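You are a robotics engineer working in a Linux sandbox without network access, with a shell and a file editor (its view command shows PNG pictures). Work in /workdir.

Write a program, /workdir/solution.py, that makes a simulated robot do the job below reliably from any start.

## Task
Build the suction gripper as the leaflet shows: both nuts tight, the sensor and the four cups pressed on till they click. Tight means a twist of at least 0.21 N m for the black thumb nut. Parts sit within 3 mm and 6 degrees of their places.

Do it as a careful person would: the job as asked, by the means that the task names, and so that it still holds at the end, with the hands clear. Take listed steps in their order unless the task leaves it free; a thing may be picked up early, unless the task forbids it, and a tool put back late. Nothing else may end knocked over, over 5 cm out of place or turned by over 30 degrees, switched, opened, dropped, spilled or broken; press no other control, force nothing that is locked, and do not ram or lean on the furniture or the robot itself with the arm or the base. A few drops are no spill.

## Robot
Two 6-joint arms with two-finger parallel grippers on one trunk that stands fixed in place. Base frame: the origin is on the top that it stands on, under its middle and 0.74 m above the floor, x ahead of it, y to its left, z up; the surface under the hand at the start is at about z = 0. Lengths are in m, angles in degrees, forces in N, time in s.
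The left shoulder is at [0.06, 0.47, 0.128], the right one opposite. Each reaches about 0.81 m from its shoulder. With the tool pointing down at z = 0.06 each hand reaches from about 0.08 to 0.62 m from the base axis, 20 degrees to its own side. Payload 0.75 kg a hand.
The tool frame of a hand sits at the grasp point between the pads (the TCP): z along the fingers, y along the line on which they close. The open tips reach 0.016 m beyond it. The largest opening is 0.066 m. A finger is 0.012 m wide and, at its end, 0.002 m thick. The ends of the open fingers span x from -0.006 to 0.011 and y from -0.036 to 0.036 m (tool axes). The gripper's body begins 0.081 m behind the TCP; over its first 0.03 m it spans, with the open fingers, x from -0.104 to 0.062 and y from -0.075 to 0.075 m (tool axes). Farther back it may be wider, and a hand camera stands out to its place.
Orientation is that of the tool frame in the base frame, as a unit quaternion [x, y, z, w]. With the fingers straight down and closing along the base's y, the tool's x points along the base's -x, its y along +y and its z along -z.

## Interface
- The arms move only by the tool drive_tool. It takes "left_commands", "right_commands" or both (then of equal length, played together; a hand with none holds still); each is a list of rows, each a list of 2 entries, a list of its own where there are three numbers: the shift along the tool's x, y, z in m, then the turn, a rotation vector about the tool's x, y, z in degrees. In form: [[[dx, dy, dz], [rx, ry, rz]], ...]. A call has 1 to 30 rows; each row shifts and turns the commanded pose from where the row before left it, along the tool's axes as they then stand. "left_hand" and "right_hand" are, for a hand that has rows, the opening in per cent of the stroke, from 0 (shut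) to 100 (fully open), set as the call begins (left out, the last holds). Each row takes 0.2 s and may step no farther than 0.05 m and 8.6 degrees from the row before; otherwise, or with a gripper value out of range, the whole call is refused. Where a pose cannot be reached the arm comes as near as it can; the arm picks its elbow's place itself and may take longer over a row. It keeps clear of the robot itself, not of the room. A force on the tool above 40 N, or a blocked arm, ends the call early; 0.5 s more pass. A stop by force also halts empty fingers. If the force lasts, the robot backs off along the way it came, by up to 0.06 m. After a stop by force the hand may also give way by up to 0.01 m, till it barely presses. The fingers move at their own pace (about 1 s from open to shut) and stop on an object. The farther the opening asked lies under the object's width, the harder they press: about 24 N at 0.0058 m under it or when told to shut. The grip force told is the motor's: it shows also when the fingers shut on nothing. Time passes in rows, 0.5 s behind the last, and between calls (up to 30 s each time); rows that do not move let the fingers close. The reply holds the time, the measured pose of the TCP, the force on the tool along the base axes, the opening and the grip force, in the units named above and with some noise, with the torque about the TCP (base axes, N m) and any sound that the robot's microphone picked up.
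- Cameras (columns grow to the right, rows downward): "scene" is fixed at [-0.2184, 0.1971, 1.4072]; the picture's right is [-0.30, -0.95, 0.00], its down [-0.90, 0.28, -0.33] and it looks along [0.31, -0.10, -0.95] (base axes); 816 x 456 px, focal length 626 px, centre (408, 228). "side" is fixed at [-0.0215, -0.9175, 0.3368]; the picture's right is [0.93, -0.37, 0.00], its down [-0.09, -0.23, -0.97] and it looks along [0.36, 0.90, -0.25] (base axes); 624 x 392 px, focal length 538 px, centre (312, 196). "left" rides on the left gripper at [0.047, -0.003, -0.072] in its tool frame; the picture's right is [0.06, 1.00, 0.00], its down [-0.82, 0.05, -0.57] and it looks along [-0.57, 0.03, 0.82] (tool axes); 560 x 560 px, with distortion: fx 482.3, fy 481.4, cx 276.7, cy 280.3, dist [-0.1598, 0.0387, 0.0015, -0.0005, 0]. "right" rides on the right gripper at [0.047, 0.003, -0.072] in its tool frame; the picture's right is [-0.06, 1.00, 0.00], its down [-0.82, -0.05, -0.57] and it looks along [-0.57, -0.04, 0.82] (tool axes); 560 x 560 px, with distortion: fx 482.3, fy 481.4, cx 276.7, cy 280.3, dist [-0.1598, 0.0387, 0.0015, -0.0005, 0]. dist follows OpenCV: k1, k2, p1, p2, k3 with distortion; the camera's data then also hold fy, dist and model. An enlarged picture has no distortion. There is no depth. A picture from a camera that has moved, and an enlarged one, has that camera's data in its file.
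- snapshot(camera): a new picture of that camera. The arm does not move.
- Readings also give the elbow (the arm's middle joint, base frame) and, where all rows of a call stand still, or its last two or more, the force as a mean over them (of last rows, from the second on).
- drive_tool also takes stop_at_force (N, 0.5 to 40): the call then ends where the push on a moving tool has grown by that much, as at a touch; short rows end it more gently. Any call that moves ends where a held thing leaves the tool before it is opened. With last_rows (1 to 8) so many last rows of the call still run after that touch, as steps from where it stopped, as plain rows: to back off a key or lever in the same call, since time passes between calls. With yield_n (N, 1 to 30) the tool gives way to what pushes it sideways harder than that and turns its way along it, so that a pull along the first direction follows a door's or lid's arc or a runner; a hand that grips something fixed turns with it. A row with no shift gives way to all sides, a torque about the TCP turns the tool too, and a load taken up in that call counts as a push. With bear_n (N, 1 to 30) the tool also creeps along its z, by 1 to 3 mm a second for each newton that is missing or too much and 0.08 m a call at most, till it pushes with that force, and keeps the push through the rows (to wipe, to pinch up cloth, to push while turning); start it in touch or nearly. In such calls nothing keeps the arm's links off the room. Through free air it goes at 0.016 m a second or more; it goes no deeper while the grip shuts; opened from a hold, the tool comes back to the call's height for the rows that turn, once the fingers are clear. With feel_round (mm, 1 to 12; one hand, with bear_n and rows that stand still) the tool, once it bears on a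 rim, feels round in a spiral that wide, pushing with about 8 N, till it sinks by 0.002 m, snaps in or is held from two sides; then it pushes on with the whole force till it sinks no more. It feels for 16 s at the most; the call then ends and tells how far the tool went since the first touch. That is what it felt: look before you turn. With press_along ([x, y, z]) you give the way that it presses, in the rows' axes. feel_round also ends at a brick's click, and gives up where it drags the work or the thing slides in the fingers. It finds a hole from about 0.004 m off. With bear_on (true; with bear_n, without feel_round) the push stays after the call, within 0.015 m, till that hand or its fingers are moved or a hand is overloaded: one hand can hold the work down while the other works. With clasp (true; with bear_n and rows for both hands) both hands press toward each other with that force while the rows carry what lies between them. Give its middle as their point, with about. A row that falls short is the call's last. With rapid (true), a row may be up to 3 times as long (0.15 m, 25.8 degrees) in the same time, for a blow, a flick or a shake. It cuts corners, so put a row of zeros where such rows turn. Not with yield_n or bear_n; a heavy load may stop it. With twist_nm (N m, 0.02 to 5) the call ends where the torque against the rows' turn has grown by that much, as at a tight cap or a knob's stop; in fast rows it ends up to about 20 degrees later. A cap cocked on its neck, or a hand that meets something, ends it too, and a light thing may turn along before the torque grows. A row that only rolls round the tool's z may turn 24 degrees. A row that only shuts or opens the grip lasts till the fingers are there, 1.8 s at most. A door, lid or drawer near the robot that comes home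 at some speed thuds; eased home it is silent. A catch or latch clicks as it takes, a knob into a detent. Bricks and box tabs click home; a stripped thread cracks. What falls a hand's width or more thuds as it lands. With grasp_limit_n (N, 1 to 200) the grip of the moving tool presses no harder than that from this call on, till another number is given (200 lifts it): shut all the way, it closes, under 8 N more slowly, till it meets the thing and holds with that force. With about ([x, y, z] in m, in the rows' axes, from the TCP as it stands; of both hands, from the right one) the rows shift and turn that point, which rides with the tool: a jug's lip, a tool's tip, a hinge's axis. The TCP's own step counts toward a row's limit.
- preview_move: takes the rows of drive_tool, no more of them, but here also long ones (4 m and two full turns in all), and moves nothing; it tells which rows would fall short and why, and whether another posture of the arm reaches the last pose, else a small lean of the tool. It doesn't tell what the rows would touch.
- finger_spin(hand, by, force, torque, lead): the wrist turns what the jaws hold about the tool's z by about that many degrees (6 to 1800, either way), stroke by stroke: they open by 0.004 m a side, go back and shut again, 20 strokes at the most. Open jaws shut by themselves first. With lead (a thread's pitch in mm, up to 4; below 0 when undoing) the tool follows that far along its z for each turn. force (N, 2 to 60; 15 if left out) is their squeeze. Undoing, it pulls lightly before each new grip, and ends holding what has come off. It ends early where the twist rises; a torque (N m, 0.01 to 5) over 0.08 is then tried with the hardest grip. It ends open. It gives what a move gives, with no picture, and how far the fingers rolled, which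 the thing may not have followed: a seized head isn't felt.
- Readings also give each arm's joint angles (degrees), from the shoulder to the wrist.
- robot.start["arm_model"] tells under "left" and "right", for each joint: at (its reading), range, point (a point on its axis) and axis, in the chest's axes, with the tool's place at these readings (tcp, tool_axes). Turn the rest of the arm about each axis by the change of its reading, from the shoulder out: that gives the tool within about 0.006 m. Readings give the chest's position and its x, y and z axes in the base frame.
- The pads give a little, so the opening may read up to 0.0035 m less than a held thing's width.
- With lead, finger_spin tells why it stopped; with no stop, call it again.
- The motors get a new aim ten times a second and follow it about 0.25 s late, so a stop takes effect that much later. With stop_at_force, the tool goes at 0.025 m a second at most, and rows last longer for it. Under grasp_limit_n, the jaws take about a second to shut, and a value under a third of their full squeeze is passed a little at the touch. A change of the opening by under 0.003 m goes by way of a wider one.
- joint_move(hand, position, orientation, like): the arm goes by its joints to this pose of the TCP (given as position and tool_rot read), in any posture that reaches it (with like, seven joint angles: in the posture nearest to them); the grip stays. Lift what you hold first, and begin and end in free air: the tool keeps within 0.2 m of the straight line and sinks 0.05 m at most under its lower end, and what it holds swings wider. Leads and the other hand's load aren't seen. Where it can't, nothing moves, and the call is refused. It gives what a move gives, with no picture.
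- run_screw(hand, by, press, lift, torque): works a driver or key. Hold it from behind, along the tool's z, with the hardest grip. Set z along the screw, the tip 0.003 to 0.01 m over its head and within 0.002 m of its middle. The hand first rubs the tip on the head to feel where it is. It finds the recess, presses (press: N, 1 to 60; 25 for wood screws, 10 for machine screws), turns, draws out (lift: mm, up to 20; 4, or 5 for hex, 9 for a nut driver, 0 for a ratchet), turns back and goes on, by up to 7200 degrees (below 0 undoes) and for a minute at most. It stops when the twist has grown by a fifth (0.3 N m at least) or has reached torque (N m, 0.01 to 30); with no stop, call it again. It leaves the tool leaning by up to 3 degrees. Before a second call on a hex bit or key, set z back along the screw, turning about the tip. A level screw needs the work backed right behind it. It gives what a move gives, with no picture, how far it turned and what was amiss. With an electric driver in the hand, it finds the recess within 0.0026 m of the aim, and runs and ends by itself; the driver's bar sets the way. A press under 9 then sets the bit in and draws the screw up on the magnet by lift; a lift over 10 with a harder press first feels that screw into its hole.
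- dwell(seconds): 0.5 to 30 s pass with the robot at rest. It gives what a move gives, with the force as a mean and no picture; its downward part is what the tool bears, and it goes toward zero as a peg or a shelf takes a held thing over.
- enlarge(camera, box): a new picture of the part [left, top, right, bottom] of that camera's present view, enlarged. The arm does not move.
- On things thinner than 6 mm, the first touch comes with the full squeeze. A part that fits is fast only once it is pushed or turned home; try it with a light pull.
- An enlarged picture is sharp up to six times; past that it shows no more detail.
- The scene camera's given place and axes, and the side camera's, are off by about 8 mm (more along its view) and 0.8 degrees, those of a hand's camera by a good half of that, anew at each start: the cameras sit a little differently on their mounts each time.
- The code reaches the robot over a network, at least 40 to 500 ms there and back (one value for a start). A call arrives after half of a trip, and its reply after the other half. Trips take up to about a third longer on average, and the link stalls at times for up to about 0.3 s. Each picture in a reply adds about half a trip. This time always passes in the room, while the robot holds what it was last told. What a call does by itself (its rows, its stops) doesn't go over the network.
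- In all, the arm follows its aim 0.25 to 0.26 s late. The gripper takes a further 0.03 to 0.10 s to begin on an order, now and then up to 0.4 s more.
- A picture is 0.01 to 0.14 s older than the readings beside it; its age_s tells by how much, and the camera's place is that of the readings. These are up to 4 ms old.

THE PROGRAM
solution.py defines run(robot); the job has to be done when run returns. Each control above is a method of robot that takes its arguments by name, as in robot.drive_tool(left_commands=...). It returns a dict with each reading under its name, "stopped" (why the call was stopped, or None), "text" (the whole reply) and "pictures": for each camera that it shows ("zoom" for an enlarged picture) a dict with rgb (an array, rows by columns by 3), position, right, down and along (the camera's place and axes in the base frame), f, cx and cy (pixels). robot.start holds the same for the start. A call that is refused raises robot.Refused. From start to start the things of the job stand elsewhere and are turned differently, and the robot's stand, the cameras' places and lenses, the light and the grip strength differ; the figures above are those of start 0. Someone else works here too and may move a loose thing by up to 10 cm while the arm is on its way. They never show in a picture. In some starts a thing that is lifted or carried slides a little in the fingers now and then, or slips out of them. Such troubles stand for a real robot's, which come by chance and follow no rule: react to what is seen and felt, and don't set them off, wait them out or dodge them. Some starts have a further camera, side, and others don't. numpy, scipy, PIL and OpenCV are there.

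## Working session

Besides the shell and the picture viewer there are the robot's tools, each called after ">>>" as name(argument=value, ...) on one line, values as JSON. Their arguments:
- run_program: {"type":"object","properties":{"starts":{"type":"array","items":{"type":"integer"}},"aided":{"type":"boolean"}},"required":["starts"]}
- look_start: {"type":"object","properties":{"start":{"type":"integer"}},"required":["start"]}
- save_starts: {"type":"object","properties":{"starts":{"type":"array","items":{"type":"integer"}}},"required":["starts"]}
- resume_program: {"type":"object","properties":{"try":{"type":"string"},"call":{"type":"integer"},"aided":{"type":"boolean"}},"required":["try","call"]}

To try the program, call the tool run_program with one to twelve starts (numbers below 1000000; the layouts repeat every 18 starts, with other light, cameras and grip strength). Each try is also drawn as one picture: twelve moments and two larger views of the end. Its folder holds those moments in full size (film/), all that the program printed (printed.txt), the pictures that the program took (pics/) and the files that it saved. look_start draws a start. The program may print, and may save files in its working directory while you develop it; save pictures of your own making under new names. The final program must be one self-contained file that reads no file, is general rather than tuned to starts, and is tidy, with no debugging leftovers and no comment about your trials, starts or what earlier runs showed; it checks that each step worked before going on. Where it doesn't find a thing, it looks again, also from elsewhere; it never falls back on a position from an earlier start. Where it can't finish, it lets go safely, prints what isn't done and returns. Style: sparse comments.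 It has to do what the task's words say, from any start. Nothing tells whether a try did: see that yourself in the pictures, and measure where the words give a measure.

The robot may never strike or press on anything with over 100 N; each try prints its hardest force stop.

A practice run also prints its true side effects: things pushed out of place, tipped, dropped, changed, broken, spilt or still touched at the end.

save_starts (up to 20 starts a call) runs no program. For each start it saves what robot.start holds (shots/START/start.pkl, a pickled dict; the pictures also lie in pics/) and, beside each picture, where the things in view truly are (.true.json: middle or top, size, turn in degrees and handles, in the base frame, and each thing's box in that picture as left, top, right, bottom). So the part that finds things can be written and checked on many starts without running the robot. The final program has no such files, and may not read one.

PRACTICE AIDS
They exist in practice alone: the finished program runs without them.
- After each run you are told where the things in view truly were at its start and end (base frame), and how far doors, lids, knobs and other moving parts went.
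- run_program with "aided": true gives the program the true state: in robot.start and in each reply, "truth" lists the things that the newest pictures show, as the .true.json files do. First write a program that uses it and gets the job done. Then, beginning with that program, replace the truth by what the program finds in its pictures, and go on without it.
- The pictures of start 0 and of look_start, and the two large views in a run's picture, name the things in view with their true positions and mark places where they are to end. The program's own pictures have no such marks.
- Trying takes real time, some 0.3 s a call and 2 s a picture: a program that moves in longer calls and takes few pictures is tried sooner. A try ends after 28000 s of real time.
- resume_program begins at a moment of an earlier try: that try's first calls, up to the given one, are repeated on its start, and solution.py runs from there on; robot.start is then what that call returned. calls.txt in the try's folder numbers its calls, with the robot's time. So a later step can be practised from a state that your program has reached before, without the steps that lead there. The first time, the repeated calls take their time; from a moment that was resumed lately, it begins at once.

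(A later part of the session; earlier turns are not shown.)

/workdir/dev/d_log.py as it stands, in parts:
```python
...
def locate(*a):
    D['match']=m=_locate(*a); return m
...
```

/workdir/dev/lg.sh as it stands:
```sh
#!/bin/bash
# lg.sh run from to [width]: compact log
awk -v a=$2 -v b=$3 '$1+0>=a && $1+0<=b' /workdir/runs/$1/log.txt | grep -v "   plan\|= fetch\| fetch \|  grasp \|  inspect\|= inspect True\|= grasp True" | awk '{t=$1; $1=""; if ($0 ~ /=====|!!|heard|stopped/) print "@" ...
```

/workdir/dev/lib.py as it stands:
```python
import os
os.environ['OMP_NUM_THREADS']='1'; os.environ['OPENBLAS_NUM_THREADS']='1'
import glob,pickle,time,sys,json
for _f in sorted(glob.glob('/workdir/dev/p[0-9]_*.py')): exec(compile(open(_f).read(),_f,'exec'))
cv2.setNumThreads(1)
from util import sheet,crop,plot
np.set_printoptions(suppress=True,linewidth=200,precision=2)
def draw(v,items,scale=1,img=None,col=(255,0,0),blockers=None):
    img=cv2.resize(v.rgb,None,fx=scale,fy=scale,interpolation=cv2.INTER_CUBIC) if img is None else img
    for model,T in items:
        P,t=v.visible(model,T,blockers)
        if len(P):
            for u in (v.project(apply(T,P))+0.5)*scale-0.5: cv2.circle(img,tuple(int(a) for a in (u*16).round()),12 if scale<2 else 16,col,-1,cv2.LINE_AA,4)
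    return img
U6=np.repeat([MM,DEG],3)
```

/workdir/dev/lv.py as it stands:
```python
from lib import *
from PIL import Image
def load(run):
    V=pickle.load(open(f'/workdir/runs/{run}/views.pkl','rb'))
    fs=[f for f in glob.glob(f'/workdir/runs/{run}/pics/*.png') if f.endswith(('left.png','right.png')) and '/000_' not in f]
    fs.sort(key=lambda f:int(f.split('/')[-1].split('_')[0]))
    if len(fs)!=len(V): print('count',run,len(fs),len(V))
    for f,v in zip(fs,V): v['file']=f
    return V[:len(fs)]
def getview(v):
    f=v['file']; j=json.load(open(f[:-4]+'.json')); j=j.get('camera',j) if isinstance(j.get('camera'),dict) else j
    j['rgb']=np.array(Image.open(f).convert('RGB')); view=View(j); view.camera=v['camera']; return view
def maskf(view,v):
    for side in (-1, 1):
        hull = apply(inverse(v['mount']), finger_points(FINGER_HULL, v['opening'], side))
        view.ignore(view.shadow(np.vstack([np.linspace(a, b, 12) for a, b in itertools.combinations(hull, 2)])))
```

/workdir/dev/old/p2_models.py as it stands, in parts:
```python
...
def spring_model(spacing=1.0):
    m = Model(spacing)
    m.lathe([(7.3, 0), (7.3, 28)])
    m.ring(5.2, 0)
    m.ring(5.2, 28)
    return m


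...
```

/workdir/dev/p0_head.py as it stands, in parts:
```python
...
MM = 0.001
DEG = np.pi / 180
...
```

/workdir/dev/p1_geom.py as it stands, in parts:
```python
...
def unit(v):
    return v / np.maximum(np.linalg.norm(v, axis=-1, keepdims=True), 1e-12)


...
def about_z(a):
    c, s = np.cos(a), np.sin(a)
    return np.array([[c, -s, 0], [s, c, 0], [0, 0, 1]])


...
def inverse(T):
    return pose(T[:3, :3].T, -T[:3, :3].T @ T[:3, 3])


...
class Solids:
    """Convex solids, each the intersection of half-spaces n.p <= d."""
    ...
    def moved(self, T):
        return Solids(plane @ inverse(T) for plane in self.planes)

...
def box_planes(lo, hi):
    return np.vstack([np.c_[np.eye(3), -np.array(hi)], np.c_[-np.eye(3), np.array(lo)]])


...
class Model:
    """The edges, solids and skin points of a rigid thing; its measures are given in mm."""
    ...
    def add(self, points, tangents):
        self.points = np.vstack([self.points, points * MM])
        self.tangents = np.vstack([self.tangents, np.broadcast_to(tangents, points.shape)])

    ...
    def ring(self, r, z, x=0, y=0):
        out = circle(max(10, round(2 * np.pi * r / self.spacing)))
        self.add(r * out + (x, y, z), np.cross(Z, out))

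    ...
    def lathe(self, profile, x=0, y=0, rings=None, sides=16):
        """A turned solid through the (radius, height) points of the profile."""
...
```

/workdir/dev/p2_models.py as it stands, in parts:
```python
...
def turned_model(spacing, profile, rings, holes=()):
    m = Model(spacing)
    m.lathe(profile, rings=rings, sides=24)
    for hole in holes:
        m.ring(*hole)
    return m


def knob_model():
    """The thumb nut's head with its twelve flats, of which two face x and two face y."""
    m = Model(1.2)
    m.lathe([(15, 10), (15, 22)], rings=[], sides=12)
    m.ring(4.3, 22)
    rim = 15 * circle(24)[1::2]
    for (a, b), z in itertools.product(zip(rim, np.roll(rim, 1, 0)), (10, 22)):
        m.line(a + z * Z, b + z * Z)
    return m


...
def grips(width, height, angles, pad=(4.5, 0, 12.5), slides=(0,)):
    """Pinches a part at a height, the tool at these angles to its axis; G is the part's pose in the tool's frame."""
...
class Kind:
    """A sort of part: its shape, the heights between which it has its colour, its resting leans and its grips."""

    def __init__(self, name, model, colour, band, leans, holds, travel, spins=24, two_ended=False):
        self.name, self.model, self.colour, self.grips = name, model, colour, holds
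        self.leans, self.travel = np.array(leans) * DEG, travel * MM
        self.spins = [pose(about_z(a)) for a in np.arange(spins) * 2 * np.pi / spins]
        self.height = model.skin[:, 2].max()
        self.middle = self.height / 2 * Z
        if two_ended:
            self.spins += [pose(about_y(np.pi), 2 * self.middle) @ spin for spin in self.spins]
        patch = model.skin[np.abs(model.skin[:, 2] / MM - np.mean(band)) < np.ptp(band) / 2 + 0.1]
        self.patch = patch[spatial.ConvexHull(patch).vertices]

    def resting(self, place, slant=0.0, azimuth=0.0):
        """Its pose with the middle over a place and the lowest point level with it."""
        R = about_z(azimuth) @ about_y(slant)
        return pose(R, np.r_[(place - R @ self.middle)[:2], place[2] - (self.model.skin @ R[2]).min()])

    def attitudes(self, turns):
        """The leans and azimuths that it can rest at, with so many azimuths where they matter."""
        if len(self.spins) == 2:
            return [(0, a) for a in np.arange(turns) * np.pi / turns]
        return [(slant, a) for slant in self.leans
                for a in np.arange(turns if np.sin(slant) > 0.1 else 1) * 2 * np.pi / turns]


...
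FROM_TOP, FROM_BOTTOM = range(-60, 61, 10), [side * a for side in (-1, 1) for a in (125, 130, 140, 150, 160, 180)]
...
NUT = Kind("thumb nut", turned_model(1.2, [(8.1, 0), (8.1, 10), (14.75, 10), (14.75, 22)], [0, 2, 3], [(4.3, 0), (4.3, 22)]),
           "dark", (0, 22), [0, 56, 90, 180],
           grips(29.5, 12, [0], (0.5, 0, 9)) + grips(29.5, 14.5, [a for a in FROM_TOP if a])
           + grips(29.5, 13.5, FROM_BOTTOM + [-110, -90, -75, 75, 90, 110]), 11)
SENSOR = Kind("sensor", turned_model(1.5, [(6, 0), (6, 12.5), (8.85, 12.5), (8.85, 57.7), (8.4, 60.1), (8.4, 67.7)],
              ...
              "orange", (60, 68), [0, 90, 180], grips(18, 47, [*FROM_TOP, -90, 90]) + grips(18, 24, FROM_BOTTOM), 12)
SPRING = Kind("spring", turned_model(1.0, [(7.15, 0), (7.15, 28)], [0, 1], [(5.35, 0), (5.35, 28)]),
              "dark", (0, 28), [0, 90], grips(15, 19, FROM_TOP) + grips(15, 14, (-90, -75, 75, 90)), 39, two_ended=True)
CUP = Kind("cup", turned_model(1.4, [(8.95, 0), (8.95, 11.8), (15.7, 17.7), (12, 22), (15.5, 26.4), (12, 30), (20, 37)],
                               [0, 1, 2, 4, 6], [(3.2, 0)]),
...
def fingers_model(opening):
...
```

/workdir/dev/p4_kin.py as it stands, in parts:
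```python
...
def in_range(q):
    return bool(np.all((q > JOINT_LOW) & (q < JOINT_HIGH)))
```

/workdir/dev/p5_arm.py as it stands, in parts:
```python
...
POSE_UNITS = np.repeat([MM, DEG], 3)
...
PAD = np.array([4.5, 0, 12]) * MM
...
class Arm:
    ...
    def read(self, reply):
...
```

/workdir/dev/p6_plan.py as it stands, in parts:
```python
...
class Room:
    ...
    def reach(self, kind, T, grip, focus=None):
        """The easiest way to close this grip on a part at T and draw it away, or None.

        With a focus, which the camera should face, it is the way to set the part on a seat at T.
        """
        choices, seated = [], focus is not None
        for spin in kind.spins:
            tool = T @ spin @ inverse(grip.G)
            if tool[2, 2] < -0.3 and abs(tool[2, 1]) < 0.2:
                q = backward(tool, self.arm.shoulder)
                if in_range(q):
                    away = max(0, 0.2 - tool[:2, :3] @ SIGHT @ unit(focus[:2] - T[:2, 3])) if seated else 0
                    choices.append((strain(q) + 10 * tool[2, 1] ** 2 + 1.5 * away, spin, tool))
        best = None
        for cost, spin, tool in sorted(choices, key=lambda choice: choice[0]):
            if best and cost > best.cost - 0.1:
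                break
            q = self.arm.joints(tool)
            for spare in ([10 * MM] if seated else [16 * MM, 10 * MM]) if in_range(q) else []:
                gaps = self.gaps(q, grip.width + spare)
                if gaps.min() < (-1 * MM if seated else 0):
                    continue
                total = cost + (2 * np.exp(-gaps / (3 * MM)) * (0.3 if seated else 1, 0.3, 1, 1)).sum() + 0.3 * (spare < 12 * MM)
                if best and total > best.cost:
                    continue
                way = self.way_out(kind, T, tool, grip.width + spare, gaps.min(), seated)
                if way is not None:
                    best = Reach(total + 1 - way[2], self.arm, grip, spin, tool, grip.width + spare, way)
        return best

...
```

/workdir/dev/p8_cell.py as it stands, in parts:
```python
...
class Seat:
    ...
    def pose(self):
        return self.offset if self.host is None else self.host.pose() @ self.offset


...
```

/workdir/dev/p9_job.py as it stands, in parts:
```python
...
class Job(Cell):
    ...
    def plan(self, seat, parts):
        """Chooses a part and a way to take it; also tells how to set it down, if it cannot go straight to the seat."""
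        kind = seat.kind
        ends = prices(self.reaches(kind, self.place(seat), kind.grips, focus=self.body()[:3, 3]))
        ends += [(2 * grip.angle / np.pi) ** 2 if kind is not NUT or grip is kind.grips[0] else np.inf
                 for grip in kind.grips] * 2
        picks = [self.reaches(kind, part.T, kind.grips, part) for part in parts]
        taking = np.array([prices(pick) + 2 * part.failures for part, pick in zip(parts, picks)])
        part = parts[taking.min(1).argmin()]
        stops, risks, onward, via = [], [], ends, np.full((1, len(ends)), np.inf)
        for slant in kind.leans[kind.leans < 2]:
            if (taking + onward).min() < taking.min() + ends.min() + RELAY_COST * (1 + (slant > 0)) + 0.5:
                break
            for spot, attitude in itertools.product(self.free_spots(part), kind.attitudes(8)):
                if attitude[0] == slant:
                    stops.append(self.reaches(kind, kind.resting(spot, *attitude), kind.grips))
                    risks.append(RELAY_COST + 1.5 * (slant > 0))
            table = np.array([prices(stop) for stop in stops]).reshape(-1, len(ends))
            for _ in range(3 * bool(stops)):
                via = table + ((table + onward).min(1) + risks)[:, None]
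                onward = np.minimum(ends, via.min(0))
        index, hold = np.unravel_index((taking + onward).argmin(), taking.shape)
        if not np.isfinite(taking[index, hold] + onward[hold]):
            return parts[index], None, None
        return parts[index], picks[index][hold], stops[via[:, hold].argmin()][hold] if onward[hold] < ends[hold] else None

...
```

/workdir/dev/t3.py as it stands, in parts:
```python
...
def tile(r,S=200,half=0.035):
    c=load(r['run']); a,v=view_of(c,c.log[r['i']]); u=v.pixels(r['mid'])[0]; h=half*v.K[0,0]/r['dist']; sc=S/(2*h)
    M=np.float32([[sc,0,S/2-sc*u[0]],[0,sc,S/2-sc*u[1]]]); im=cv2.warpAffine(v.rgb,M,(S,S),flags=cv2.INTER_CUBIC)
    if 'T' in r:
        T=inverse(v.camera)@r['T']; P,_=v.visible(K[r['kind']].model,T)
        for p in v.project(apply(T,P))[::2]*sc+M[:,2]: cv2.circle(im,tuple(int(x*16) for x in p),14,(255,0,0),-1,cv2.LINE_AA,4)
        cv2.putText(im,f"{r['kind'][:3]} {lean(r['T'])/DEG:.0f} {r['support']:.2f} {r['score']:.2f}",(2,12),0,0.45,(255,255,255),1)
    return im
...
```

```bash
cd /workdir/runs; cat 0{18,19,20,21,22}*/log.txt | grep heard | awk '{$1="";print}' | sort | uniq -c; cat 0{18,19,20,21,22}*/log.txt | grep " stopped" | awk '{$1="";print}' | sed 's/row [0-9]*//; s/(.*hand)//; s/([-0-9., ]*)$//' | sort | uniq -c; grep -h "heard" 021_start12/log.txt | tr '\n' ';'; cd ../dev; ./lg.sh 021_start12 910 1007 3000;  ./lg.sh 021_start12 1400 1900 6000
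```

```text
      3  heard pop
      9  heard snap
      4  heard thud
      7  stopped stopped in  : it sank and bears again, or is held fro
     17  stopped stopped in  : it sank and bears again, or is held from
      4  stopped stopped in  : the held thing left the tool; the comma 
      1  stopped stopped in  : the held thing left the tool; the comman 
      2  stopped stopped in  : the torque grew by the amount asked; t 
     16  stopped stopped in  : the torque grew by the amount asked; th 
      6  stopped stopped in  : the torque grew by the amount asked; the 
 993.0    heard snap; 996.2    heard pop;1532.7    heard snap;1540.6     heard pop;1625.2    heard snap;1714.0    heard snap;1715.2    heard pop;1801.2    heard snap;
@910.2 ===== seat:sensor[0. 0.] call 447; = plan (sensor@[216. -222. 46.] l1, <right grip -10 cost 0.0 tilt 9 at [219. -217. 71.] l1>, None) 2s; = plan (sensor@[214. -222. 45.] l0, <right grip -10 cost 0.0 tilt 10 at [217. -216. 70.] l0>, None) 2s; ih M(0.43,164,4,) [-0.2 1.2 0. 0.3 -0.2 -0.]; held 16.7 [0.9 -0.9 -1. 1. 2. 0.4]; fit right seat:sensor[0. 0.]; ih M(0.52,164,0,) [-0.1 0.2 0.1 -0.2 0. -0.]; ob M(0.55,771,6); sk [-1.1 1.7 17.9] l3.8; se [-0.8 -1.2 13.9] l3.3; ih M(0.49,164,0,) [0. 0. -0.2 -0.1 -0.1 -0.]; ob M(0.49,500,8); sk [0.8 2.7 7.] l3.6; se [-0.3 0. 5.3] l3.9; sk [0.4 1.3 -1.] l3.6; sk [-0.6 4.2 22.6] l6.6; sk [0.9 1.5 18.2] l3.6; se [-1.2 -1.5 14.1] l2.9; ih M(0.49,166,0,) [-0.1 0.2 0.1 -0.2 -0. -0.]; ob M(0.48,505,1); sk [0.1 0.9 8.7] l3.2; se [0.4 0.1 7.7] l3.8; sk [0.2 1. 0.] l3.2;@993.0 heard snap;@993.0 stop 3 : sank; feel_round [0.1 2.1 -11.9] l3.3; ih M(0.48,161,1,) [-0.9 -1.1 -0.4 1.4 -1.2 0.2]; sk [-0.2 0.8 -11.8] l1.6;@996.2 heard pop; review seat:sensor[0. 0.]; ob M(0.52,601,5); measure [-0.1 -0. 1.8 0.2 -0.7 0.];


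@1400.3 ===== seat:cup[68. 71.] call 722; = plan (cup@[372. -253. 30.] l1, <right grip -10 cost 0.1 tilt 10 at [376. -249. 57.] l1>, None) 3s; = plan (cup@[371. -254. 31.] l0, <right grip -10 cost 0.0 tilt 10 at [375. -250. 58.] l0>, None) 1s; ih M(0.71,85,13,) [-0.2 2.5 -0.1 0.1 -0. -0.]; held 37.9 [0.5 -1.3 0.7 1.7 0.4 0.3]; fit right seat:cup[68. 71.]; ih M(0.71,84,0,) [-0.1 -0.1 -0.2 0.3 -0.1 0.]; ob M(0.52,415,1); sk [-2.6 -0.8 20.3] l3.4; se [0.9 0.2 13.3] l3.8; ih M(0.74,84,0,) [0.1 0.1 0. -0.1 0.1 -0.]; ob M(0.51,350,3); sk [0.2 -0. 10.9] l3.7; se [0.3 0. 5.1] l4.1; sk [-0.8 1. 0.8] l3.9; sk [-1. 2.2 19.3] l6.0; sk [-1. -0.3 21.8] l3.4; se [1.2 -1.2 12.9] l3.4; ih M(0.72,84,0,) [-0.1 0. 0. -0.1 -0.1 -0.]; ob M(0.53,347,3); sk [0. 0.3 11.1] l3.4; se [0.1 -0.2 4.8] l3.3; sk [0.1 2.1 1.3] l3.6; feel_round [-3.7 2.6 -1.4] l3.9; ih M(0.62,80,11,) [-3.1 -3. -3.7 3.6 -5.6 0.7]; sk [-3.4 -0.9 20.8] l1.2; sk [-0. -0.7 18.2] l3.5; se [-0.1 -0.8 14.4] l3.7; ih M(0.68,81,1,) [-0.1 -1. -0.2 1.6 -0.2 0.5]; ob M(0.55,283,1); sk [0.4 1.2 10.9] l2.8; se [0.1 0.3 4.4] l3.2; sk [0.2 1.9 1.1] l3.2;@1532.7 heard snap;@1532.7 stop 3 : sank; feel_round [3.4 2. -9.9] l3.7; ih M(0.70,80,1,) [-0.9 -1. -1.5 1.4 -2. 0.4]; sk [3.9 0.5 -9.] l1.2;@1540.6 heard pop; review seat:cup[68. 71.]; ob M(0.54,1008,33); measure [0.3 -1.8 2.5 0.3 -0. -0.];
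@1551.5 ===== seat:cup[72. -69.] call 797; = plan (cup@[130. -234. 18.] l1, <right grip -10 cost 0.1 tilt 10 at [132. -229. 46.] l1>, None) 2s; = plan (cup@[130. -235. 19.] l0, <right grip -10 cost 0.1 tilt 10 at [131. -229. 46.] l0>, None) 1s; ih M(0.73,84,0,) [-0.2 0. 0.1 0. -0.1 0.]; held 37.8 [3.3 0.9 0.9 -1.4 2.8 -0.3]; fit right seat:cup[72. -69.]; ih M(0.69,82,0,) [-0. 0. 0. -0. 0.2 -0.]; ob M(0.56,386,21); sk [1.9 -0.1 21.3] l3.9; se [0.5 -0.2 13.1] l3.8; ih M(0.70,82,0,) [-0.1 -0.1 0.1 0.1 -0.2 0.]; ob M(0.55,334,16); sk [1. 1. 10.2] l4.0; se [0.2 0.4 3.4] l3.9; sk [0.7 1. 0.6] l3.5; sk [4. 1.9 17.9] l5.6; sk [-0.1 0.5 19.2] l3.0; se [0.3 -0. 13.4] l3.0; ih M(0.69,82,0,) [0.2 -0.1 -0.1 0.1 0.2 0.]; ob M(0.57,330,15); sk [0.5 -0.6 9.] l2.5; se [0.1 0.3 4.8] l2.7; sk [0.5 1.1 0.9] l2.5;@1625.2 heard snap;@1625.2 stop 3 : sank; feel_round [-0.3 -0.3 -9.2] l2.9; ih M(0.66,82,0,) [-0.4 0.1 -0.3 -0.1 -0.7 -0.]; sk [-0.4 -0.3 -8.8] l2.5; review seat:cup[72. -69.]; ob M(0.60,104,14); measure [0.1 1.3 -0. -0.5 0.1 0.];
@1640.0 ===== seat:cup[-71. 70.] call 843; = plan (cup@[164. -323. 18.] l0, <right grip -10 cost 0.5 tilt 10 at [167. -318. 45.] l0>, None) 1s; = plan (cup@[163. -322. 19.] l0, <right grip -10 cost 0.5 tilt 10 at [166. -317. 46.] l0>, None) 1s; ih M(0.66,87,3,) [-1.3 0.5 -0.7 -1.9 -1. -0.3]; held 37.2 [-0.1 1.2 -1.5 -1.6 0.9 0.5]; fit right seat:cup[-71. 70.]; ih M(0.64,87,0,) [-0.2 0.3 -0.3 -0.4 -0.3 -0.1]; ob M(0.59,359,6); sk [1.7 0.2 17.9] l4.2; se [-0.5 0.4 14.] l4.3; ih M(0.63,87,0,) [0.1 0.1 0.1 -0.2 0.1 -0.]; ob M(0.53,332,6); sk [0.8 0. 7.] l3.4; se [0. -0.2 4.4] l3.5; sk [1.3 1.4 -0.] l3.2; sk [0.4 3.6 19.8] l6.6; sk [1.4 0.4 18.9] l4.1; se [-0. -0.6 14.4] l4.0; ih M(0.64,87,0,) [0. 0. 0. -0. 0. -0.]; ob M(0.53,333,4); sk [0.1 0.9 9.6] l3.7; se [0.2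 0.1 4.6] l3.8; sk [1.1 0.8 -0.] l3.5;@1712.1 stop 3 : sank; feel_round [5.5 -0.4 -9.9] l3.6; ih M(0.66,99,4,) [4.6 0.8 -0.4 -1.1 6.7 -0.2];@1714.0 heard snap; sk [3. -0.1 -9.6] l3.2;@1715.2 heard pop; review seat:cup[-71. 70.]; ob M(0.54,609,6); measure [-0.5 -1.1 1.3 0.4 -0.2 -0.];
@1725.5 ===== seat:cup[-70. -70.] call 889; = plan (cup@[200. -395. 19.] l1, <right grip -10 cost 0.7 tilt 10 at [205. -391. 46.] l1>, None) 1s; = plan (cup@[200. -395. 19.] l0, <right grip -10 cost 0.7 tilt 10 at [205. -392. 46.] l0>, None) 1s; ih M(0.73,89,10,) [-0. 2. -0.2 0.4 0.1 -0.]; held 38.2 [-0. -2. -0.4 2.6 -0.2 1.3]; fit right seat:cup[-70. -70.]; ih M(0.64,82,5,) [-0.1 -2.4 -1.3 2.9 0.2 0.6]; ob M(0.55,531,6); sk [-1. 0.3 18.1] l3.9; se [0.9 -1. 14.6] l4.0; ih M(0.66,83,0,) [0.1 -0.6 -0.2 1. -0. 0.2]; ob M(0.48,485,4); sk [-0.8 0.4 5.8] l3.3; se [1.1 0.6 4.5] l4.2; sk [0.2 1.6 0.5] l3.3; sk [1.2 4.1 19.3] l6.8; sk [-0.2 0.7 15.9] l3.9; se [-0.5 0.2 13.5] l3.8; ih M(0.65,84,0,) [0.1 -0.3 -0.1 0.5 0.1 0.1]; ob M(0.49,458,3); sk [0.6 1.9 5.5] l3.3; se [0.3 -0.5 3.2] l2.9; sk [0.5 0.7 0.7] l2.9;@1801.2 heard snap;@1801.2 stop 3 : sank; feel_round [-2.4 0.8 -9.3] l2.8; ih M(0.69,83,0,) [0.3 -0.1 -0.1 0.1 0.4 0.]; sk [-2.4 1. -9.2] l2.6; review seat:cup[-70. -70.]; ob M(0.57,542,6); measure [-0. 1.7 0.4 -0.5 -0.3 0.]; finish;
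cat: '019*/log.txt': No such file or directory
cat: '020*/log.txt': No such file or directory
cat: '019*/log.txt': No such file or directory
cat: '020*/log.txt': No such file or directory
```

```bash
cd /workdir/runs; grep -B4 -A3 "held thing left" 0{18,21}*/log.txt | cut -c1-170 | sed 's/_start/_/; s/.log.txt//'; grep -h -o "the held thing left[^\"]*" 021_start*/calls.txt | head -2; grep "in hand" 021*/log.txt | awk -F'[][]' '{n=split($2,a," "); m=0; for(i=1;i<=3;i++) if (a[i]^2>m) m=a[i]^2; if (m>9 || a[5]^2>25) print}' | cut -c1-120 | sed 's/_start/_/; s/.log.txt//'
```

```text
018_5- 648.4   find_body
018_5- 655.3    observe M(0.44,970,5,True)
018_5- 655.3  screw_down seat:thumb nut[-70.   0.]
018_5- 678.9   nut [283.9 -12.4  75.9] off [-0.1 -0.2 10. ]
018_5: 682.8   stopped stopped in row 6 (right hand): the held thing left the tool; the comma (0.03, -0.04)
018_5- 684.6    !! centre_on Trouble('the nut is out of sight') ['centre_on:1950']
018_5- 684.6  recover seat:thumb nut[-70.   0.]
018_5- 689.1   find_body
018_5- 695.9    observe M(0.43,1010,5,True)
018_5- 695.9  screw_down seat:thumb nut[-70.   0.]
018_5- 722.4   nut [287.7  -0.   76.3] off [0.7 0.5 9.4]
018_5: 726.2   stopped stopped in row 6 (right hand): the held thing left the tool; the comma (0.03, -0.01)
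018_5- 727.9    !! centre_on Trouble('the nut is out of sight') ['centre_on:1950']
018_5- 727.9  finish
--
018_6- 518.9   find_body
018_6- 521.0    observe M(0.43,1073,8,True)
018_6- 521.0  screw_down seat:thumb nut[-70.   0.]
018_6- 539.2   nut [260.9   6.8  77.2] off [ 0.1 -0.5 11.2]
018_6: 543.2   stopped stopped in row 6 (left hand): the held thing left the tool; the comman (0.08, 0.02)
018_6- 545.0    !! centre_on Trouble('the nut is out of sight') ['centre_on:1950']
018_6- 545.0  recover seat:thumb nut[-70.   0.]
018_6- 549.8   find_body
--
018_8- 528.1   find_body
018_8- 530.4    observe M(0.48,1279,9,True)
018_8- 530.4  screw_down seat:thumb nut[-70.   0.]
018_8- 542.0   nut [193.9 -85.6  75.9] off [ 0.7 -0.5 11.2]
018_8: 545.8   stopped stopped in row 5 (right hand): the held thing left the tool; the comma (0.0, -0.01)
018_8- 547.6    !! centre_on Trouble('the nut is out of sight') ['centre_on:1950']
018_8- 547.6  recover seat:thumb nut[-70.   0.]
018_8- 552.2   find_body
--
018_8- 596.3   find_body
018_8- 598.8    observe M(0.47,1305,3,True)
018_8- 598.8  screw_down seat:thumb nut[-70.   0.]
018_8- 617.5   nut [189.9 -71.4  76.2] off [ 0.2 -0.  11.9]
018_8: 621.3   stopped stopped in row 6 (right hand): the held thing left the tool; the comma (-0.01, -0.03)
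018_8- 623.1    !! centre_on Trouble('the nut is out of sight') ['centre_on:1950']
018_8- 623.1  recover seat:thumb nut[-70.   0.]
018_8- 627.8   find_body
021_11: 893.9     in hand True M(0.57,160,8,) [ 0.4  3.5 -0.3 -2.1  0.5 -0.4]
021_11:1316.1     in hand True M(0.30,160,4,) [-2.5  0.3 -0.8 -1.6 -5.8  0.1]
021_11:1358.9   in hand True M(0.33,160,4,) [-2.3 -0.6 -2.3  1.2 -5.2 -0. ]
021_11:1366.7    in hand True M(0.31,158,1,) [-1.6  0.   4.2  0.3 -6.4  0. ]
021_11:1449.3     in hand True M(0.40,154,4,) [-2.2 -0.1  3.2 -0.2 -0.6 -0. ]
021_11:1632.0     in hand True M(0.33,108,17,) [-1.8  2.2  6.  -0.7 -3.8 -0.3]
021_12:1158.1     in hand True M(0.52,159,13,) [-1.1 -4.5  2.7  2.9  0.5  1. ]
021_12:1208.0   in hand True M(0.55,156,7,) [-1.4  0.1 -2.3 -0.4 -9.  -0.1]
021_12:1498.5   in hand True M(0.62,80,11,) [-3.1 -3.  -3.7  3.6 -5.6  0.7]
021_12:1712.1   in hand True M(0.66,99,4,) [ 4.6  0.8 -0.4 -1.1  6.7 -0.2]
021_5: 988.1     in hand True M(0.41,159,19,) [-2.6 -5.1  3.5  2.6 -0.3 -0.8]
021_5:1072.3   in hand True M(0.50,158,4,) [-0.6 -0.4 -2.3  0.4 -5.7  0. ]
021_5:1097.5   in hand True M(0.58,153,3,) [-1.1 -0.2 -1.4 -0.2 -6.3  0.8]
021_5:1144.4     in hand True M(0.33,155,17,) [ 0.4 -5.7 -2.8  5.4 -4.  -0.7]
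021_5:1156.2    in hand True M(0.38,152,11,) [-1.2  0.2  4.8 -1.6  5.2 -0.1]
021_8: 897.4     in hand True M(0.40,174,11,) [-0.7  3.5 -0.6 -1.4 -0.3  0.1]
021_8:1238.6     in hand True M(0.31,156,21,) [-2.2  5.2  3.8 -2.2  0.3 -1.1]
021_8:1329.0    in hand True M(0.31,145,6,) [ -3.6   0.7   5.6  -2.  -26.1  -1.2]
021_8:1405.9    in hand True M(0.37,143,1,) [-1.4  0.1 -1.5  0.  10.1 -0.2]
021_8:1416.3     in hand True M(0.37,149,4,) [ 3.7 -0.1  1.5 -0.1  2.7  0.3]
021_8:1472.1    in hand True M(0.33,159,2,) [  0.4  -0.2   0.1   0.6 -14.4  -0. ]
021_8:1629.7     in hand True M(0.42,159,23,) [-13.4   0.5 -19.8   0.1 -21.5   0.5]
021_9:1194.7   in hand True M(0.49,154,2,) [-1.6 -0.  -1.  -0.2 -6.  -0.2]
021_9:1245.5     in hand True M(0.34,136,25,) [-3.4 -3.7  3.   1.9 -3.2  0. ]
```

```bash
cd /workdir/dev; cat > t2.py <<'E'
from lv import *
def tube(ri,ro,z0,flank=True):
    m = Model(1.0)
    m.lathe([(ro, z0), (ro, 28-z0)], sides=24)
    m.solids = Solids()
    for a in np.arange(12) * 30 * DEG:
        m.solids += Solids([box_planes(np.array([ri, -1.8, z0]) * MM, np.array([ro-.25, 1.8, 28-z0]) * MM)]).moved(pose(about_z(a)))
    m.ring(ri,z0); m.ring(ri,28-z0)
    return m
def helix(ri,ro,N,w,hand,phase):
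    m=tube(ri,ro,(28-w)/N/2); m.points=m.points[:0]; m.tangents=m.tangents[:0]
    p=(28-w)/N; m.solids=Solids()
    for k in range(12):
        t=(k+.5)/12
        m.solids += Solids([box_planes(np.array([ri, -1.8, t*p+.2]) * MM, np.array([ro-.25, 1.8, 28-p+t*p-.2]) * MM)]).moved(pose(about_z(hand*t*2*np.pi+phase)))
    t=(np.arange(40)+.5)/40; a=hand*t*2*np.pi+phase; out=np.c_[np.cos(a),np.sin(a),0*a]
    for r in (ri,ro):
        for z in (0,28-p):
            m.add(r*out+np.outer(z+t*p,Z),unit(hand*np.cross(Z,out)*2*np.pi*r+p*Z))
    return m
S=[]
for run in ('021_start12','021_start8','021_start11','021_start9','021_start5'):
    last=-99
    for v in load(run):
        if v['held'] and v['held'][0]=='spring':
            if v['clock']-last>30: S.append((run,v)); 
            last=v['clock']
def fit(view,v,model):
    to=inverse(v['mount']); H=v['held'][1]
    if H[2,2]>0: H=H@SPRING.spins[24]
    ang=np.arctan2(H[0,2],-H[2,2])
    fingers = fingers_model(v['opening'] + 0.6 * MM).solids.moved(to)
    lever = np.eye(6); lever[:3, 3:] = np.cross(np.eye(3), to[:3, :3] @ (H[:3, 3] - PAD)).T
    modes = lever @ np.kron(np.eye(2), to[:3, :3]) * (2,.7,2,1.5,4,.01) * POSE_UNITS
    m=locate(view,model,to@H,modes,fingers); W=v['mount']@m.T
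    return m,W,ang
if __name__=='__main__':
  ims=[]
  for run,v in S:
    view=getview(v); out=f"{run[9:]:>2} {v['clock']:.0f}"
    for name,models in (('old',[SPRING.model]),('tube',[tube(5.45,7.1,1.8)]),('R',[helix(5.45,7.1,7,1.6,1,p) for p in np.arange(8)*np.pi/4]),('L',[helix(5.45,7.1,7,1.6,-1,p) for p in np.arange(8)*np.pi/4])):
        m,W,ang,model=max(((*fit(view,v,mo),mo) for mo in models),key=lambda r:r[0].score)
        out+=f" | {name} {m.support:.2f} {(W[:3,3]/MM).round(1)} {np.arctan2(W[0,2],-W[2,2])/DEG:.0f} {W[1,2]/DEG:.0f}"
    print(out,flush=True)
E
python3 t2.py
```

```text
12 1048 | old 0.60 [-9.1  2.8 30.6] 31 -6 | tube 0.59 [-8.   2.1 31. ] 29 -5 | R 0.58 [-8.3  2.1 31.5] 29 -5 | L 0.57 [-8.2  2.1 31.6] 29 -5
12 1158 | old 0.51 [-0.7 -0.2 34.1] 11 -0 | tube 0.54 [ 0.9  0.2 31.8] 9 -1 | R 0.50 [ 0.   0.  33.7] 9 -1 | L 0.48 [-0.3 -0.2 34.2] 9 0
12 1260 | old 0.47 [-2.6  1.  30.2] 27 -2 | tube 0.52 [-0.8  0.8 28.8] 25 -2 | R 0.58 [-0.6  0.8 28.4] 25 -2 | L 0.59 [-0.4  0.7 28.1] 25 -2
12 1366 | old 0.44 [ 1.2 -0.2 33.3] 10 0 | tube 0.49 [ 2.4 -0.1 31.8] 8 0 | R 0.50 [ 3.4 -0.  29.7] 8 -0 | L 0.46 [ 3.4 -0.2 29.4] 8 0
 8 1029 | old 0.58 [-5.2 -0.1 30.1] 30 1 | tube 0.63 [-4.6 -0.1 29.1] 30 1 | R 0.61 [-4.9 -0.1 29.4] 31 1 | L 0.63 [-4.5 -0.1 28.9] 30 1
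 8 1119 | old 0.28 [ 5.6 -0.1 33.7] -3 0 | tube 0.32 [ 7.3 -0.2 32.9] -12 0 | R 0.34 [ 8.2 -0.1 31.4] -14 -0 | L 0.30 [ 6.9 -0.1 33.8] -7 0
 8 1184 | old 0.30 [ 2.9 -1.2 33.2] -3 2 | tube 0.34 [ 4.2 -1.2 30.8] -5 3 | R 0.36 [ 2.3 -1.3 29.9] 1 2 | L 0.28 [ 3.  -1.2 30.6] 1 1
 8 1239 | old 0.31 [ 1.2 -1.1 34. ] 2 2 | tube 0.33 [ 2.7 -1.1 31.9] -1 2 | R 0.35 [ 2.  -1.2 29.5] 3 2 | L 0.33 [-0.7 -0.6 31.6] 7 1
 8 1323 | old 0.32 [ 6.7 -0.  29.8] -5 -1 | tube 0.33 [ 7.8 -0.1 28.7] -12 0 | R 0.33 [ 7.  -0.  33.3] -6 -0 | L 0.29 [ 7.3  0.  30.1] -10 0
 8 1398 | old 0.32 [15.4 -0.  28.5] -42 1 | tube 0.38 [14.1  0.1 27.1] -41 1 | R 0.40 [14.9  0.1 27.8] -45 0 | L 0.35 [15.7  0.1 27.3] -43 0
 8 1465 | old 0.31 [ 6.3  0.  32.1] -8 0 | tube 0.32 [ 5.4  0.3 30.6] -6 -1 | R 0.33 [ 7.8 -0.2 29. ] -8 0 | L 0.32 [ 7.5 -0.1 32. ] -9 2
 8 1630 | old 0.21 [ 4.7 -0.2 32.8] -12 0 | tube 0.25 [ 3.6 -0.3 31.2] -11 0 | R 0.30 [ 2.1 -0.3 30.7] -8 1 | L 0.27 [ 4.4 -0.2 30.6] -14 0
11 977 | old 0.69 [-4.6  0.5 28.9] 31 -1 | tube 0.63 [-4.   0.6 27.5] 31 -1 | R 0.63 [-4.   0.4 28.1] 31 -1 | L 0.62 [-3.6  0.5 26.9] 31 -1
11 1060 | old 0.62 [-5.5  0.3 30.3] 31 -0 | tube 0.59 [-4.9  0.4 29.1] 32 -0 | R 0.59 [-4.7  0.4 28.6] 32 -0 | L 0.58 [-4.8  0.4 29. ] 32 -1
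11 1173 | old 0.30 [ 8.   0.4 31.2] -19 -0 | tube 0.36 [ 9.8  0.2 29.6] -21 -1 | R 0.35 [10.3  0.1 30.1] -21 -1 | L 0.34 [10.6  0.3 28.7] -22 -1
11 1316 | old 0.30 [ 5.   0.4 31.5] -4 -1 | tube 0.33 [ 6.7  0.2 29.6] -8 -1 | R 0.35 [ 6.8  0.1 30.2] -8 -0 | L 0.30 [ 6.9  0.2 30.2] -8 -1
11 1449 | old 0.40 [-0.6  1.2 35.2] 8 -1 | tube 0.36 [-0.6  1.1 33. ] 9 -1 | R 0.37 [ 0.2  0.9 30.5] 10 -1 | L 0.37 [ 0.1  0.9 30.9] 10 -1
11 1632 | old 0.34 [16.2 -0.3 30.2] -57 0 | tube 0.34 [17.4 -0.5 25.7] -59 0 | R 0.41 [16.1 -0.5 24.9] -62 -0 | L 0.31 [19.4 -0.6 27.7] -65 0
 9 1036 | old 0.40 [ 0.5  1.3 33.5] 8 -2 | tube 0.39 [ 1.6  1.2 31.1] 7 -1 | R 0.37 [ 1.2  1.2 29.8] 9 -1 | L 0.39 [ 1.1  1.1 29.4] 10 -1
 9 1123 | old 0.44 [ 1.1  1.2 33.2] 11 -1 | tube 0.43 [ 1.9  1.1 31. ] 10 -1 | R 0.42 [ 1.7  1.1 32.7] 9 -1 | L 0.45 [ 1.7  1.1 29.5] 12 -1
 9 1246 | old 0.35 [-1.3  1.9 34.9] 10 -3 | tube 0.33 [ 0.4  1.8 32. ] 9 -3 | R 0.35 [-1.1  1.8 32.3] 11 -2 | L 0.37 [-0.4  1.8 34.1] 8 -2
 9 1382 | old 0.51 [-4.6  0.2 30.3] 28 1 | tube 0.61 [-4.6  0.  30. ] 28 1 | R 0.60 [-4.1  0.1 28.6] 29 1 | L 0.60 [-4.3  0.1 29.3] 28 1
 5 988 | old 0.41 [ 1.3  0.7 35.4] 6 -1 | tube 0.43 [ 2.5  0.6 33.2] 4 -1 | R 0.40 [ 1.7  0.4 30.7] 8 -0 | L 0.40 [ 1.7  0.4 30.7] 8 -0
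 5 1144 | old 0.32 [ 3.2  0.3 32.6] 10 1 | tube 0.42 [ 3.2  0.4 34.9] 4 -0 | R 0.38 [ 3.7  0.4 33.6] 5 -1 | L 0.40 [ 3.9  0.4 32.7] 5 -0
 5 1245 | old 0.39 [10.2  0.1 30.8] -1 -0 | tube 0.42 [10.8  0.  30.9] -3 0 | R 0.47 [10.9  0.  31.5] -3 -0 | L 0.41 [10.9 -0.  32.3] -3 0
 5 1295 | old 0.38 [10.   0.3 30.8] 2 -1 | tube 0.41 [10.7  0.3 31. ] -1 -1 | R 0.41 [10.8  0.2 30.4] -0 -0 | L 0.39 [10.7  0.2 30.8] -0 -1
```

```bash
cd /workdir/dev; cp -r ../dev /tmp/dev_bak_1215 2>/dev/null; cat > ed.py <<'E'
def sub(f,a,b,n=1):
    s=open('/workdir/dev/'+f).read()
    assert s.count(a)>=1,('missing',f,a[:70])
    assert n==0 or s.count(a)==n,('count',s.count(a),f,a[:70])
    open('/workdir/dev/'+f,'w').write(s.replace(a,b))
def between(f,a,b,new):
    s=open('/workdir/dev/'+f).read(); assert s.count(a)==1,('count',s.count(a),a); i=s.index(a); j=s.index(b,i+len(a)) if b else len(s)
    open('/workdir/dev/'+f,'w').write(s[:i]+new+s[j:])
E
python3 - <<'E'
from ed import *
sub('p2_models.py','''def knob_model():''','''def spring_model():
    """A tube whose rims lie at the mean height of the first and the last coil."""
    m = turned_model(1.0, [(7.1, 0), (7.1, 28)], [], itertools.product((5.45, 7.1), (1.8, 26.2)))
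    wall = Solids([box_planes(np.array([5.45, -1.8, 1.8]) * MM, np.array([6.85, 1.8, 26.2]) * MM)])
    m.solids = sum((wall.moved(pose(about_z(a))) for a in np.arange(12) * 30 * DEG), Solids())
    m.flanks[0][[3, 5]] = 1.8 * MM, 26.2 * MM
    return m


def knob_model():''')
sub('p2_models.py','''    """A sort of part: its shape, the heights between which it has its colour, its resting leans and its grips."""

    def __init__(self, name, model, colour, band, leans, holds, travel, spins=24, two_ended=False):
        self.name, self.model, self.colour, self.grips = name, model, colour, holds
''','''    """A sort of part: its shape, the heights between which it has its colour, its resting leans and its grips.

    Travel is the way from the first touch to its seat; fitting is the best grip angle for that, and its leeway.
    """

    def __init__(self, name, model, colour, band, leans, holds, travel, fitting=(0, 110), spins=24, two_ended=False):
        self.name, self.model, self.colour, self.grips = name, model, colour, holds
        offs = np.array([grip.angle / DEG - fitting[0] for grip in holds]) / fitting[1]
        self.fitting_costs = np.where(np.abs(offs) < 1, 1.5 * offs ** 2, np.inf)
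''')
sub('p2_models.py','''[-110, -90, -75, 75, 90, 110]), 11)''','''[-110, -90, -75, 75, 90, 110]), 11, (0, 1))''')
between('p2_models.py','SPRING = Kind(','CUP = Kind','''# A spring is fitted with the camera looking down its bore.
SPRING = Kind("spring", spring_model(), "dark", (0, 28), [0, 90],
              grips(15, 19, FROM_TOP) + grips(15, 14, (-90, -75, 75, 90)), 39, (-28, 13), two_ended=True)
''')
sub('p9_job.py','''        ends += [(2 * grip.angle / np.pi) ** 2 if kind is not NUT or grip is kind.grips[0] else np.inf
                 for grip in kind.grips] * 2
''','''        ends += np.tile(kind.fitting_costs, 2)
''')
sub('p6_plan.py','''for spare in ([10 * MM] if seated else [16 * MM, 10 * MM]) if in_range(q) else []:''','''for spare in (16 * MM, 10 * MM) if in_range(q) else ():''')
E
cat t_parts.py t_find.py; nproc
```

```text
from t_find import *
import multiprocessing as mp
def job(run):
    c=prep(run); rows=[]
    boards=[(m,pose(about_z((true(c,n)[0]['yaw']+90)*DEG),np.r_[true(c,n)[0]['centre'][:2],0]+c.off)) for m,n in zip(BOARDS,('spring board','cup board'))]
    for i,(e,v) in enumerate(c.views):
        if e['tag']=='cal': continue
        t0=time.time(); ps=find_parts(v,colours(v,c.tint[e['arm']]),boards,sum((m.solids.moved(T) for m,T in boards),c.solids)); dt=time.time()-t0
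        tr=[t for t in e['truth'] if t['name'] in KN]; used=set()
        for p in ps:
            best=min([(np.linalg.norm(p.middle()-t['centre']-c.off),k) for k,t in enumerate(tr) if KN[t['name']] is p.kind],default=(1,-1))
            t=tr[best[1]] if best[0]<0.018 else None
            if t: used.add(best[1])
            rows.append(dict(run=run,i=i,tag=e['tag'],kind=p.kind.name,T=p.T,mid=p.middle(),t=t,off=c.off,merit=p.debug[0],score=p.debug[1],support=p.debug[2].support,dist=np.linalg.norm(p.middle()-v.camera[:3,3]),dt=dt,eye=v.camera[:3,3]))
        for k,t in enumerate(tr):
            P=part_from(t); P.T=shift(*c.off)@P.T; pts=apply(P.T,P.kind.patch); d=np.linalg.norm(P.middle()-v.camera[:3,3])
            share=(v.shows(v.pixels(pts))&~c.solids.hide(v.camera[:3,3],pts)).mean()
            if k not in used and share>0.9 and np.hypot(*(P.middle()-v.camera[:3,3])[:2])<1.1*v.camera[2,3]: rows.append(dict(run=run,i=i,tag=e['tag'],kind=P.kind.name,miss=True,t=t,off=c.off,dist=d,mid=P.middle()))
    return rows
if __name__=='__main__':
    rows=sum(mp.Pool(2).map(job,RUNS),[]); pickle.dump(rows,open('/tmp/rows.pkl','wb'))
    for tag in('sweep','near'):
      for k in KINDS:
        R=[r for r in rows if r['tag']==tag and r['kind']==k.name]; ok=[r for r in R if r['t'] and 'miss' not in r]; fp=[r for r in R if not r['t']]
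        wl=[r for r in ok if abs(lean(r['T'])/DEG-r['t']['tilt'])>20 and not(k is SPRING and abs(180-lean(r['T'])/DEG-r['t']['tilt'])<20)]
        q=lambda L,key:np.percentile([r[key] for r in L],[5,50,95]) if L else ''
        print(tag,k.name,'ok',len(ok),'lean',len(wl),'miss',sum('miss' in r for r in R),'fp',len(fp),'sup',q(ok,'support'),q(fp,'support'),'sc',q(ok,'score'),q(fp,'score'))
    print('time',np.mean([r['dt'] for r in rows if 'dt' in r]))
from data import *
def prep(run):
    c=load(run); c.off=c.body()[:3,3]-np.r_[true(c,'gripper body')[0]['centre'][:2],0]
    t=true(c,'leaflet')[0]; c.leaflet=pose(about_z((t['yaw']+90)*DEG),np.r_[t['centre'][:2],0]+c.off)
    c.solids=sum((m.solids.moved(T) for m,T in c.fixtures()),Solids()); c.tints={'left':[],'right':[]}; c.views=[]
    for e in c.log:
        a,v=view_of(c,e); px=np.mgrid[10:560:14,10:560:14].reshape(2,-1).T; p=v.on_level(px,0)
        ok=v.shows(px)&(np.abs(p-(0.27,0,0))<(0.3,0.55,1)).all(1); ok[ok]=~c.solids.hide(v.camera[:3,3],p[ok])
        if e['tag']!='near': c.tints[a.name].append(tones(v)[1:,px[ok,1],px[ok,0]])
        c.views.append((e,v))
    c.tint={k:np.median(np.hstack(x),1) for k,x in c.tints.items()}
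    return c
if __name__=='__main__':
  for run in RUNS:
    c=prep(run); t0=time.time(); tot=np.zeros(GRID.shape[:2],np.float32); W=tot+0.2; out=[]
    for e,v in c.views:
        if e['tag']=='sweep':
            tot+=on_map(v,colours(v,c.tint[e['arm']])['board'],BOARD); W+=on_map(v,1,BOARD)
    ev=tot/W; ev[footprint(apply(c.leaflet,LEAFLET.skin))|footprint(apply(c.body(),BODY.skin))]=0
    for m,T in find_boards(ev):
        t=true(c,'spring board' if m is BOARDS[0] else 'cup board')[0]
        out.append(f"{overlay(ev,apply(T,m.skin),CELL,8)[0]:.2f} {((T[:2,3]-t['centre'][:2]-c.off[:2])/MM).round()} {wrap(bearing(T[:3,0])-(t['yaw']+90)*DEG,np.pi)/DEG:.0f} ({t['yaw']})")
    print(c.n,c.tint,out,f'{time.time()-t0:.1f}s',flush=True)
2
```

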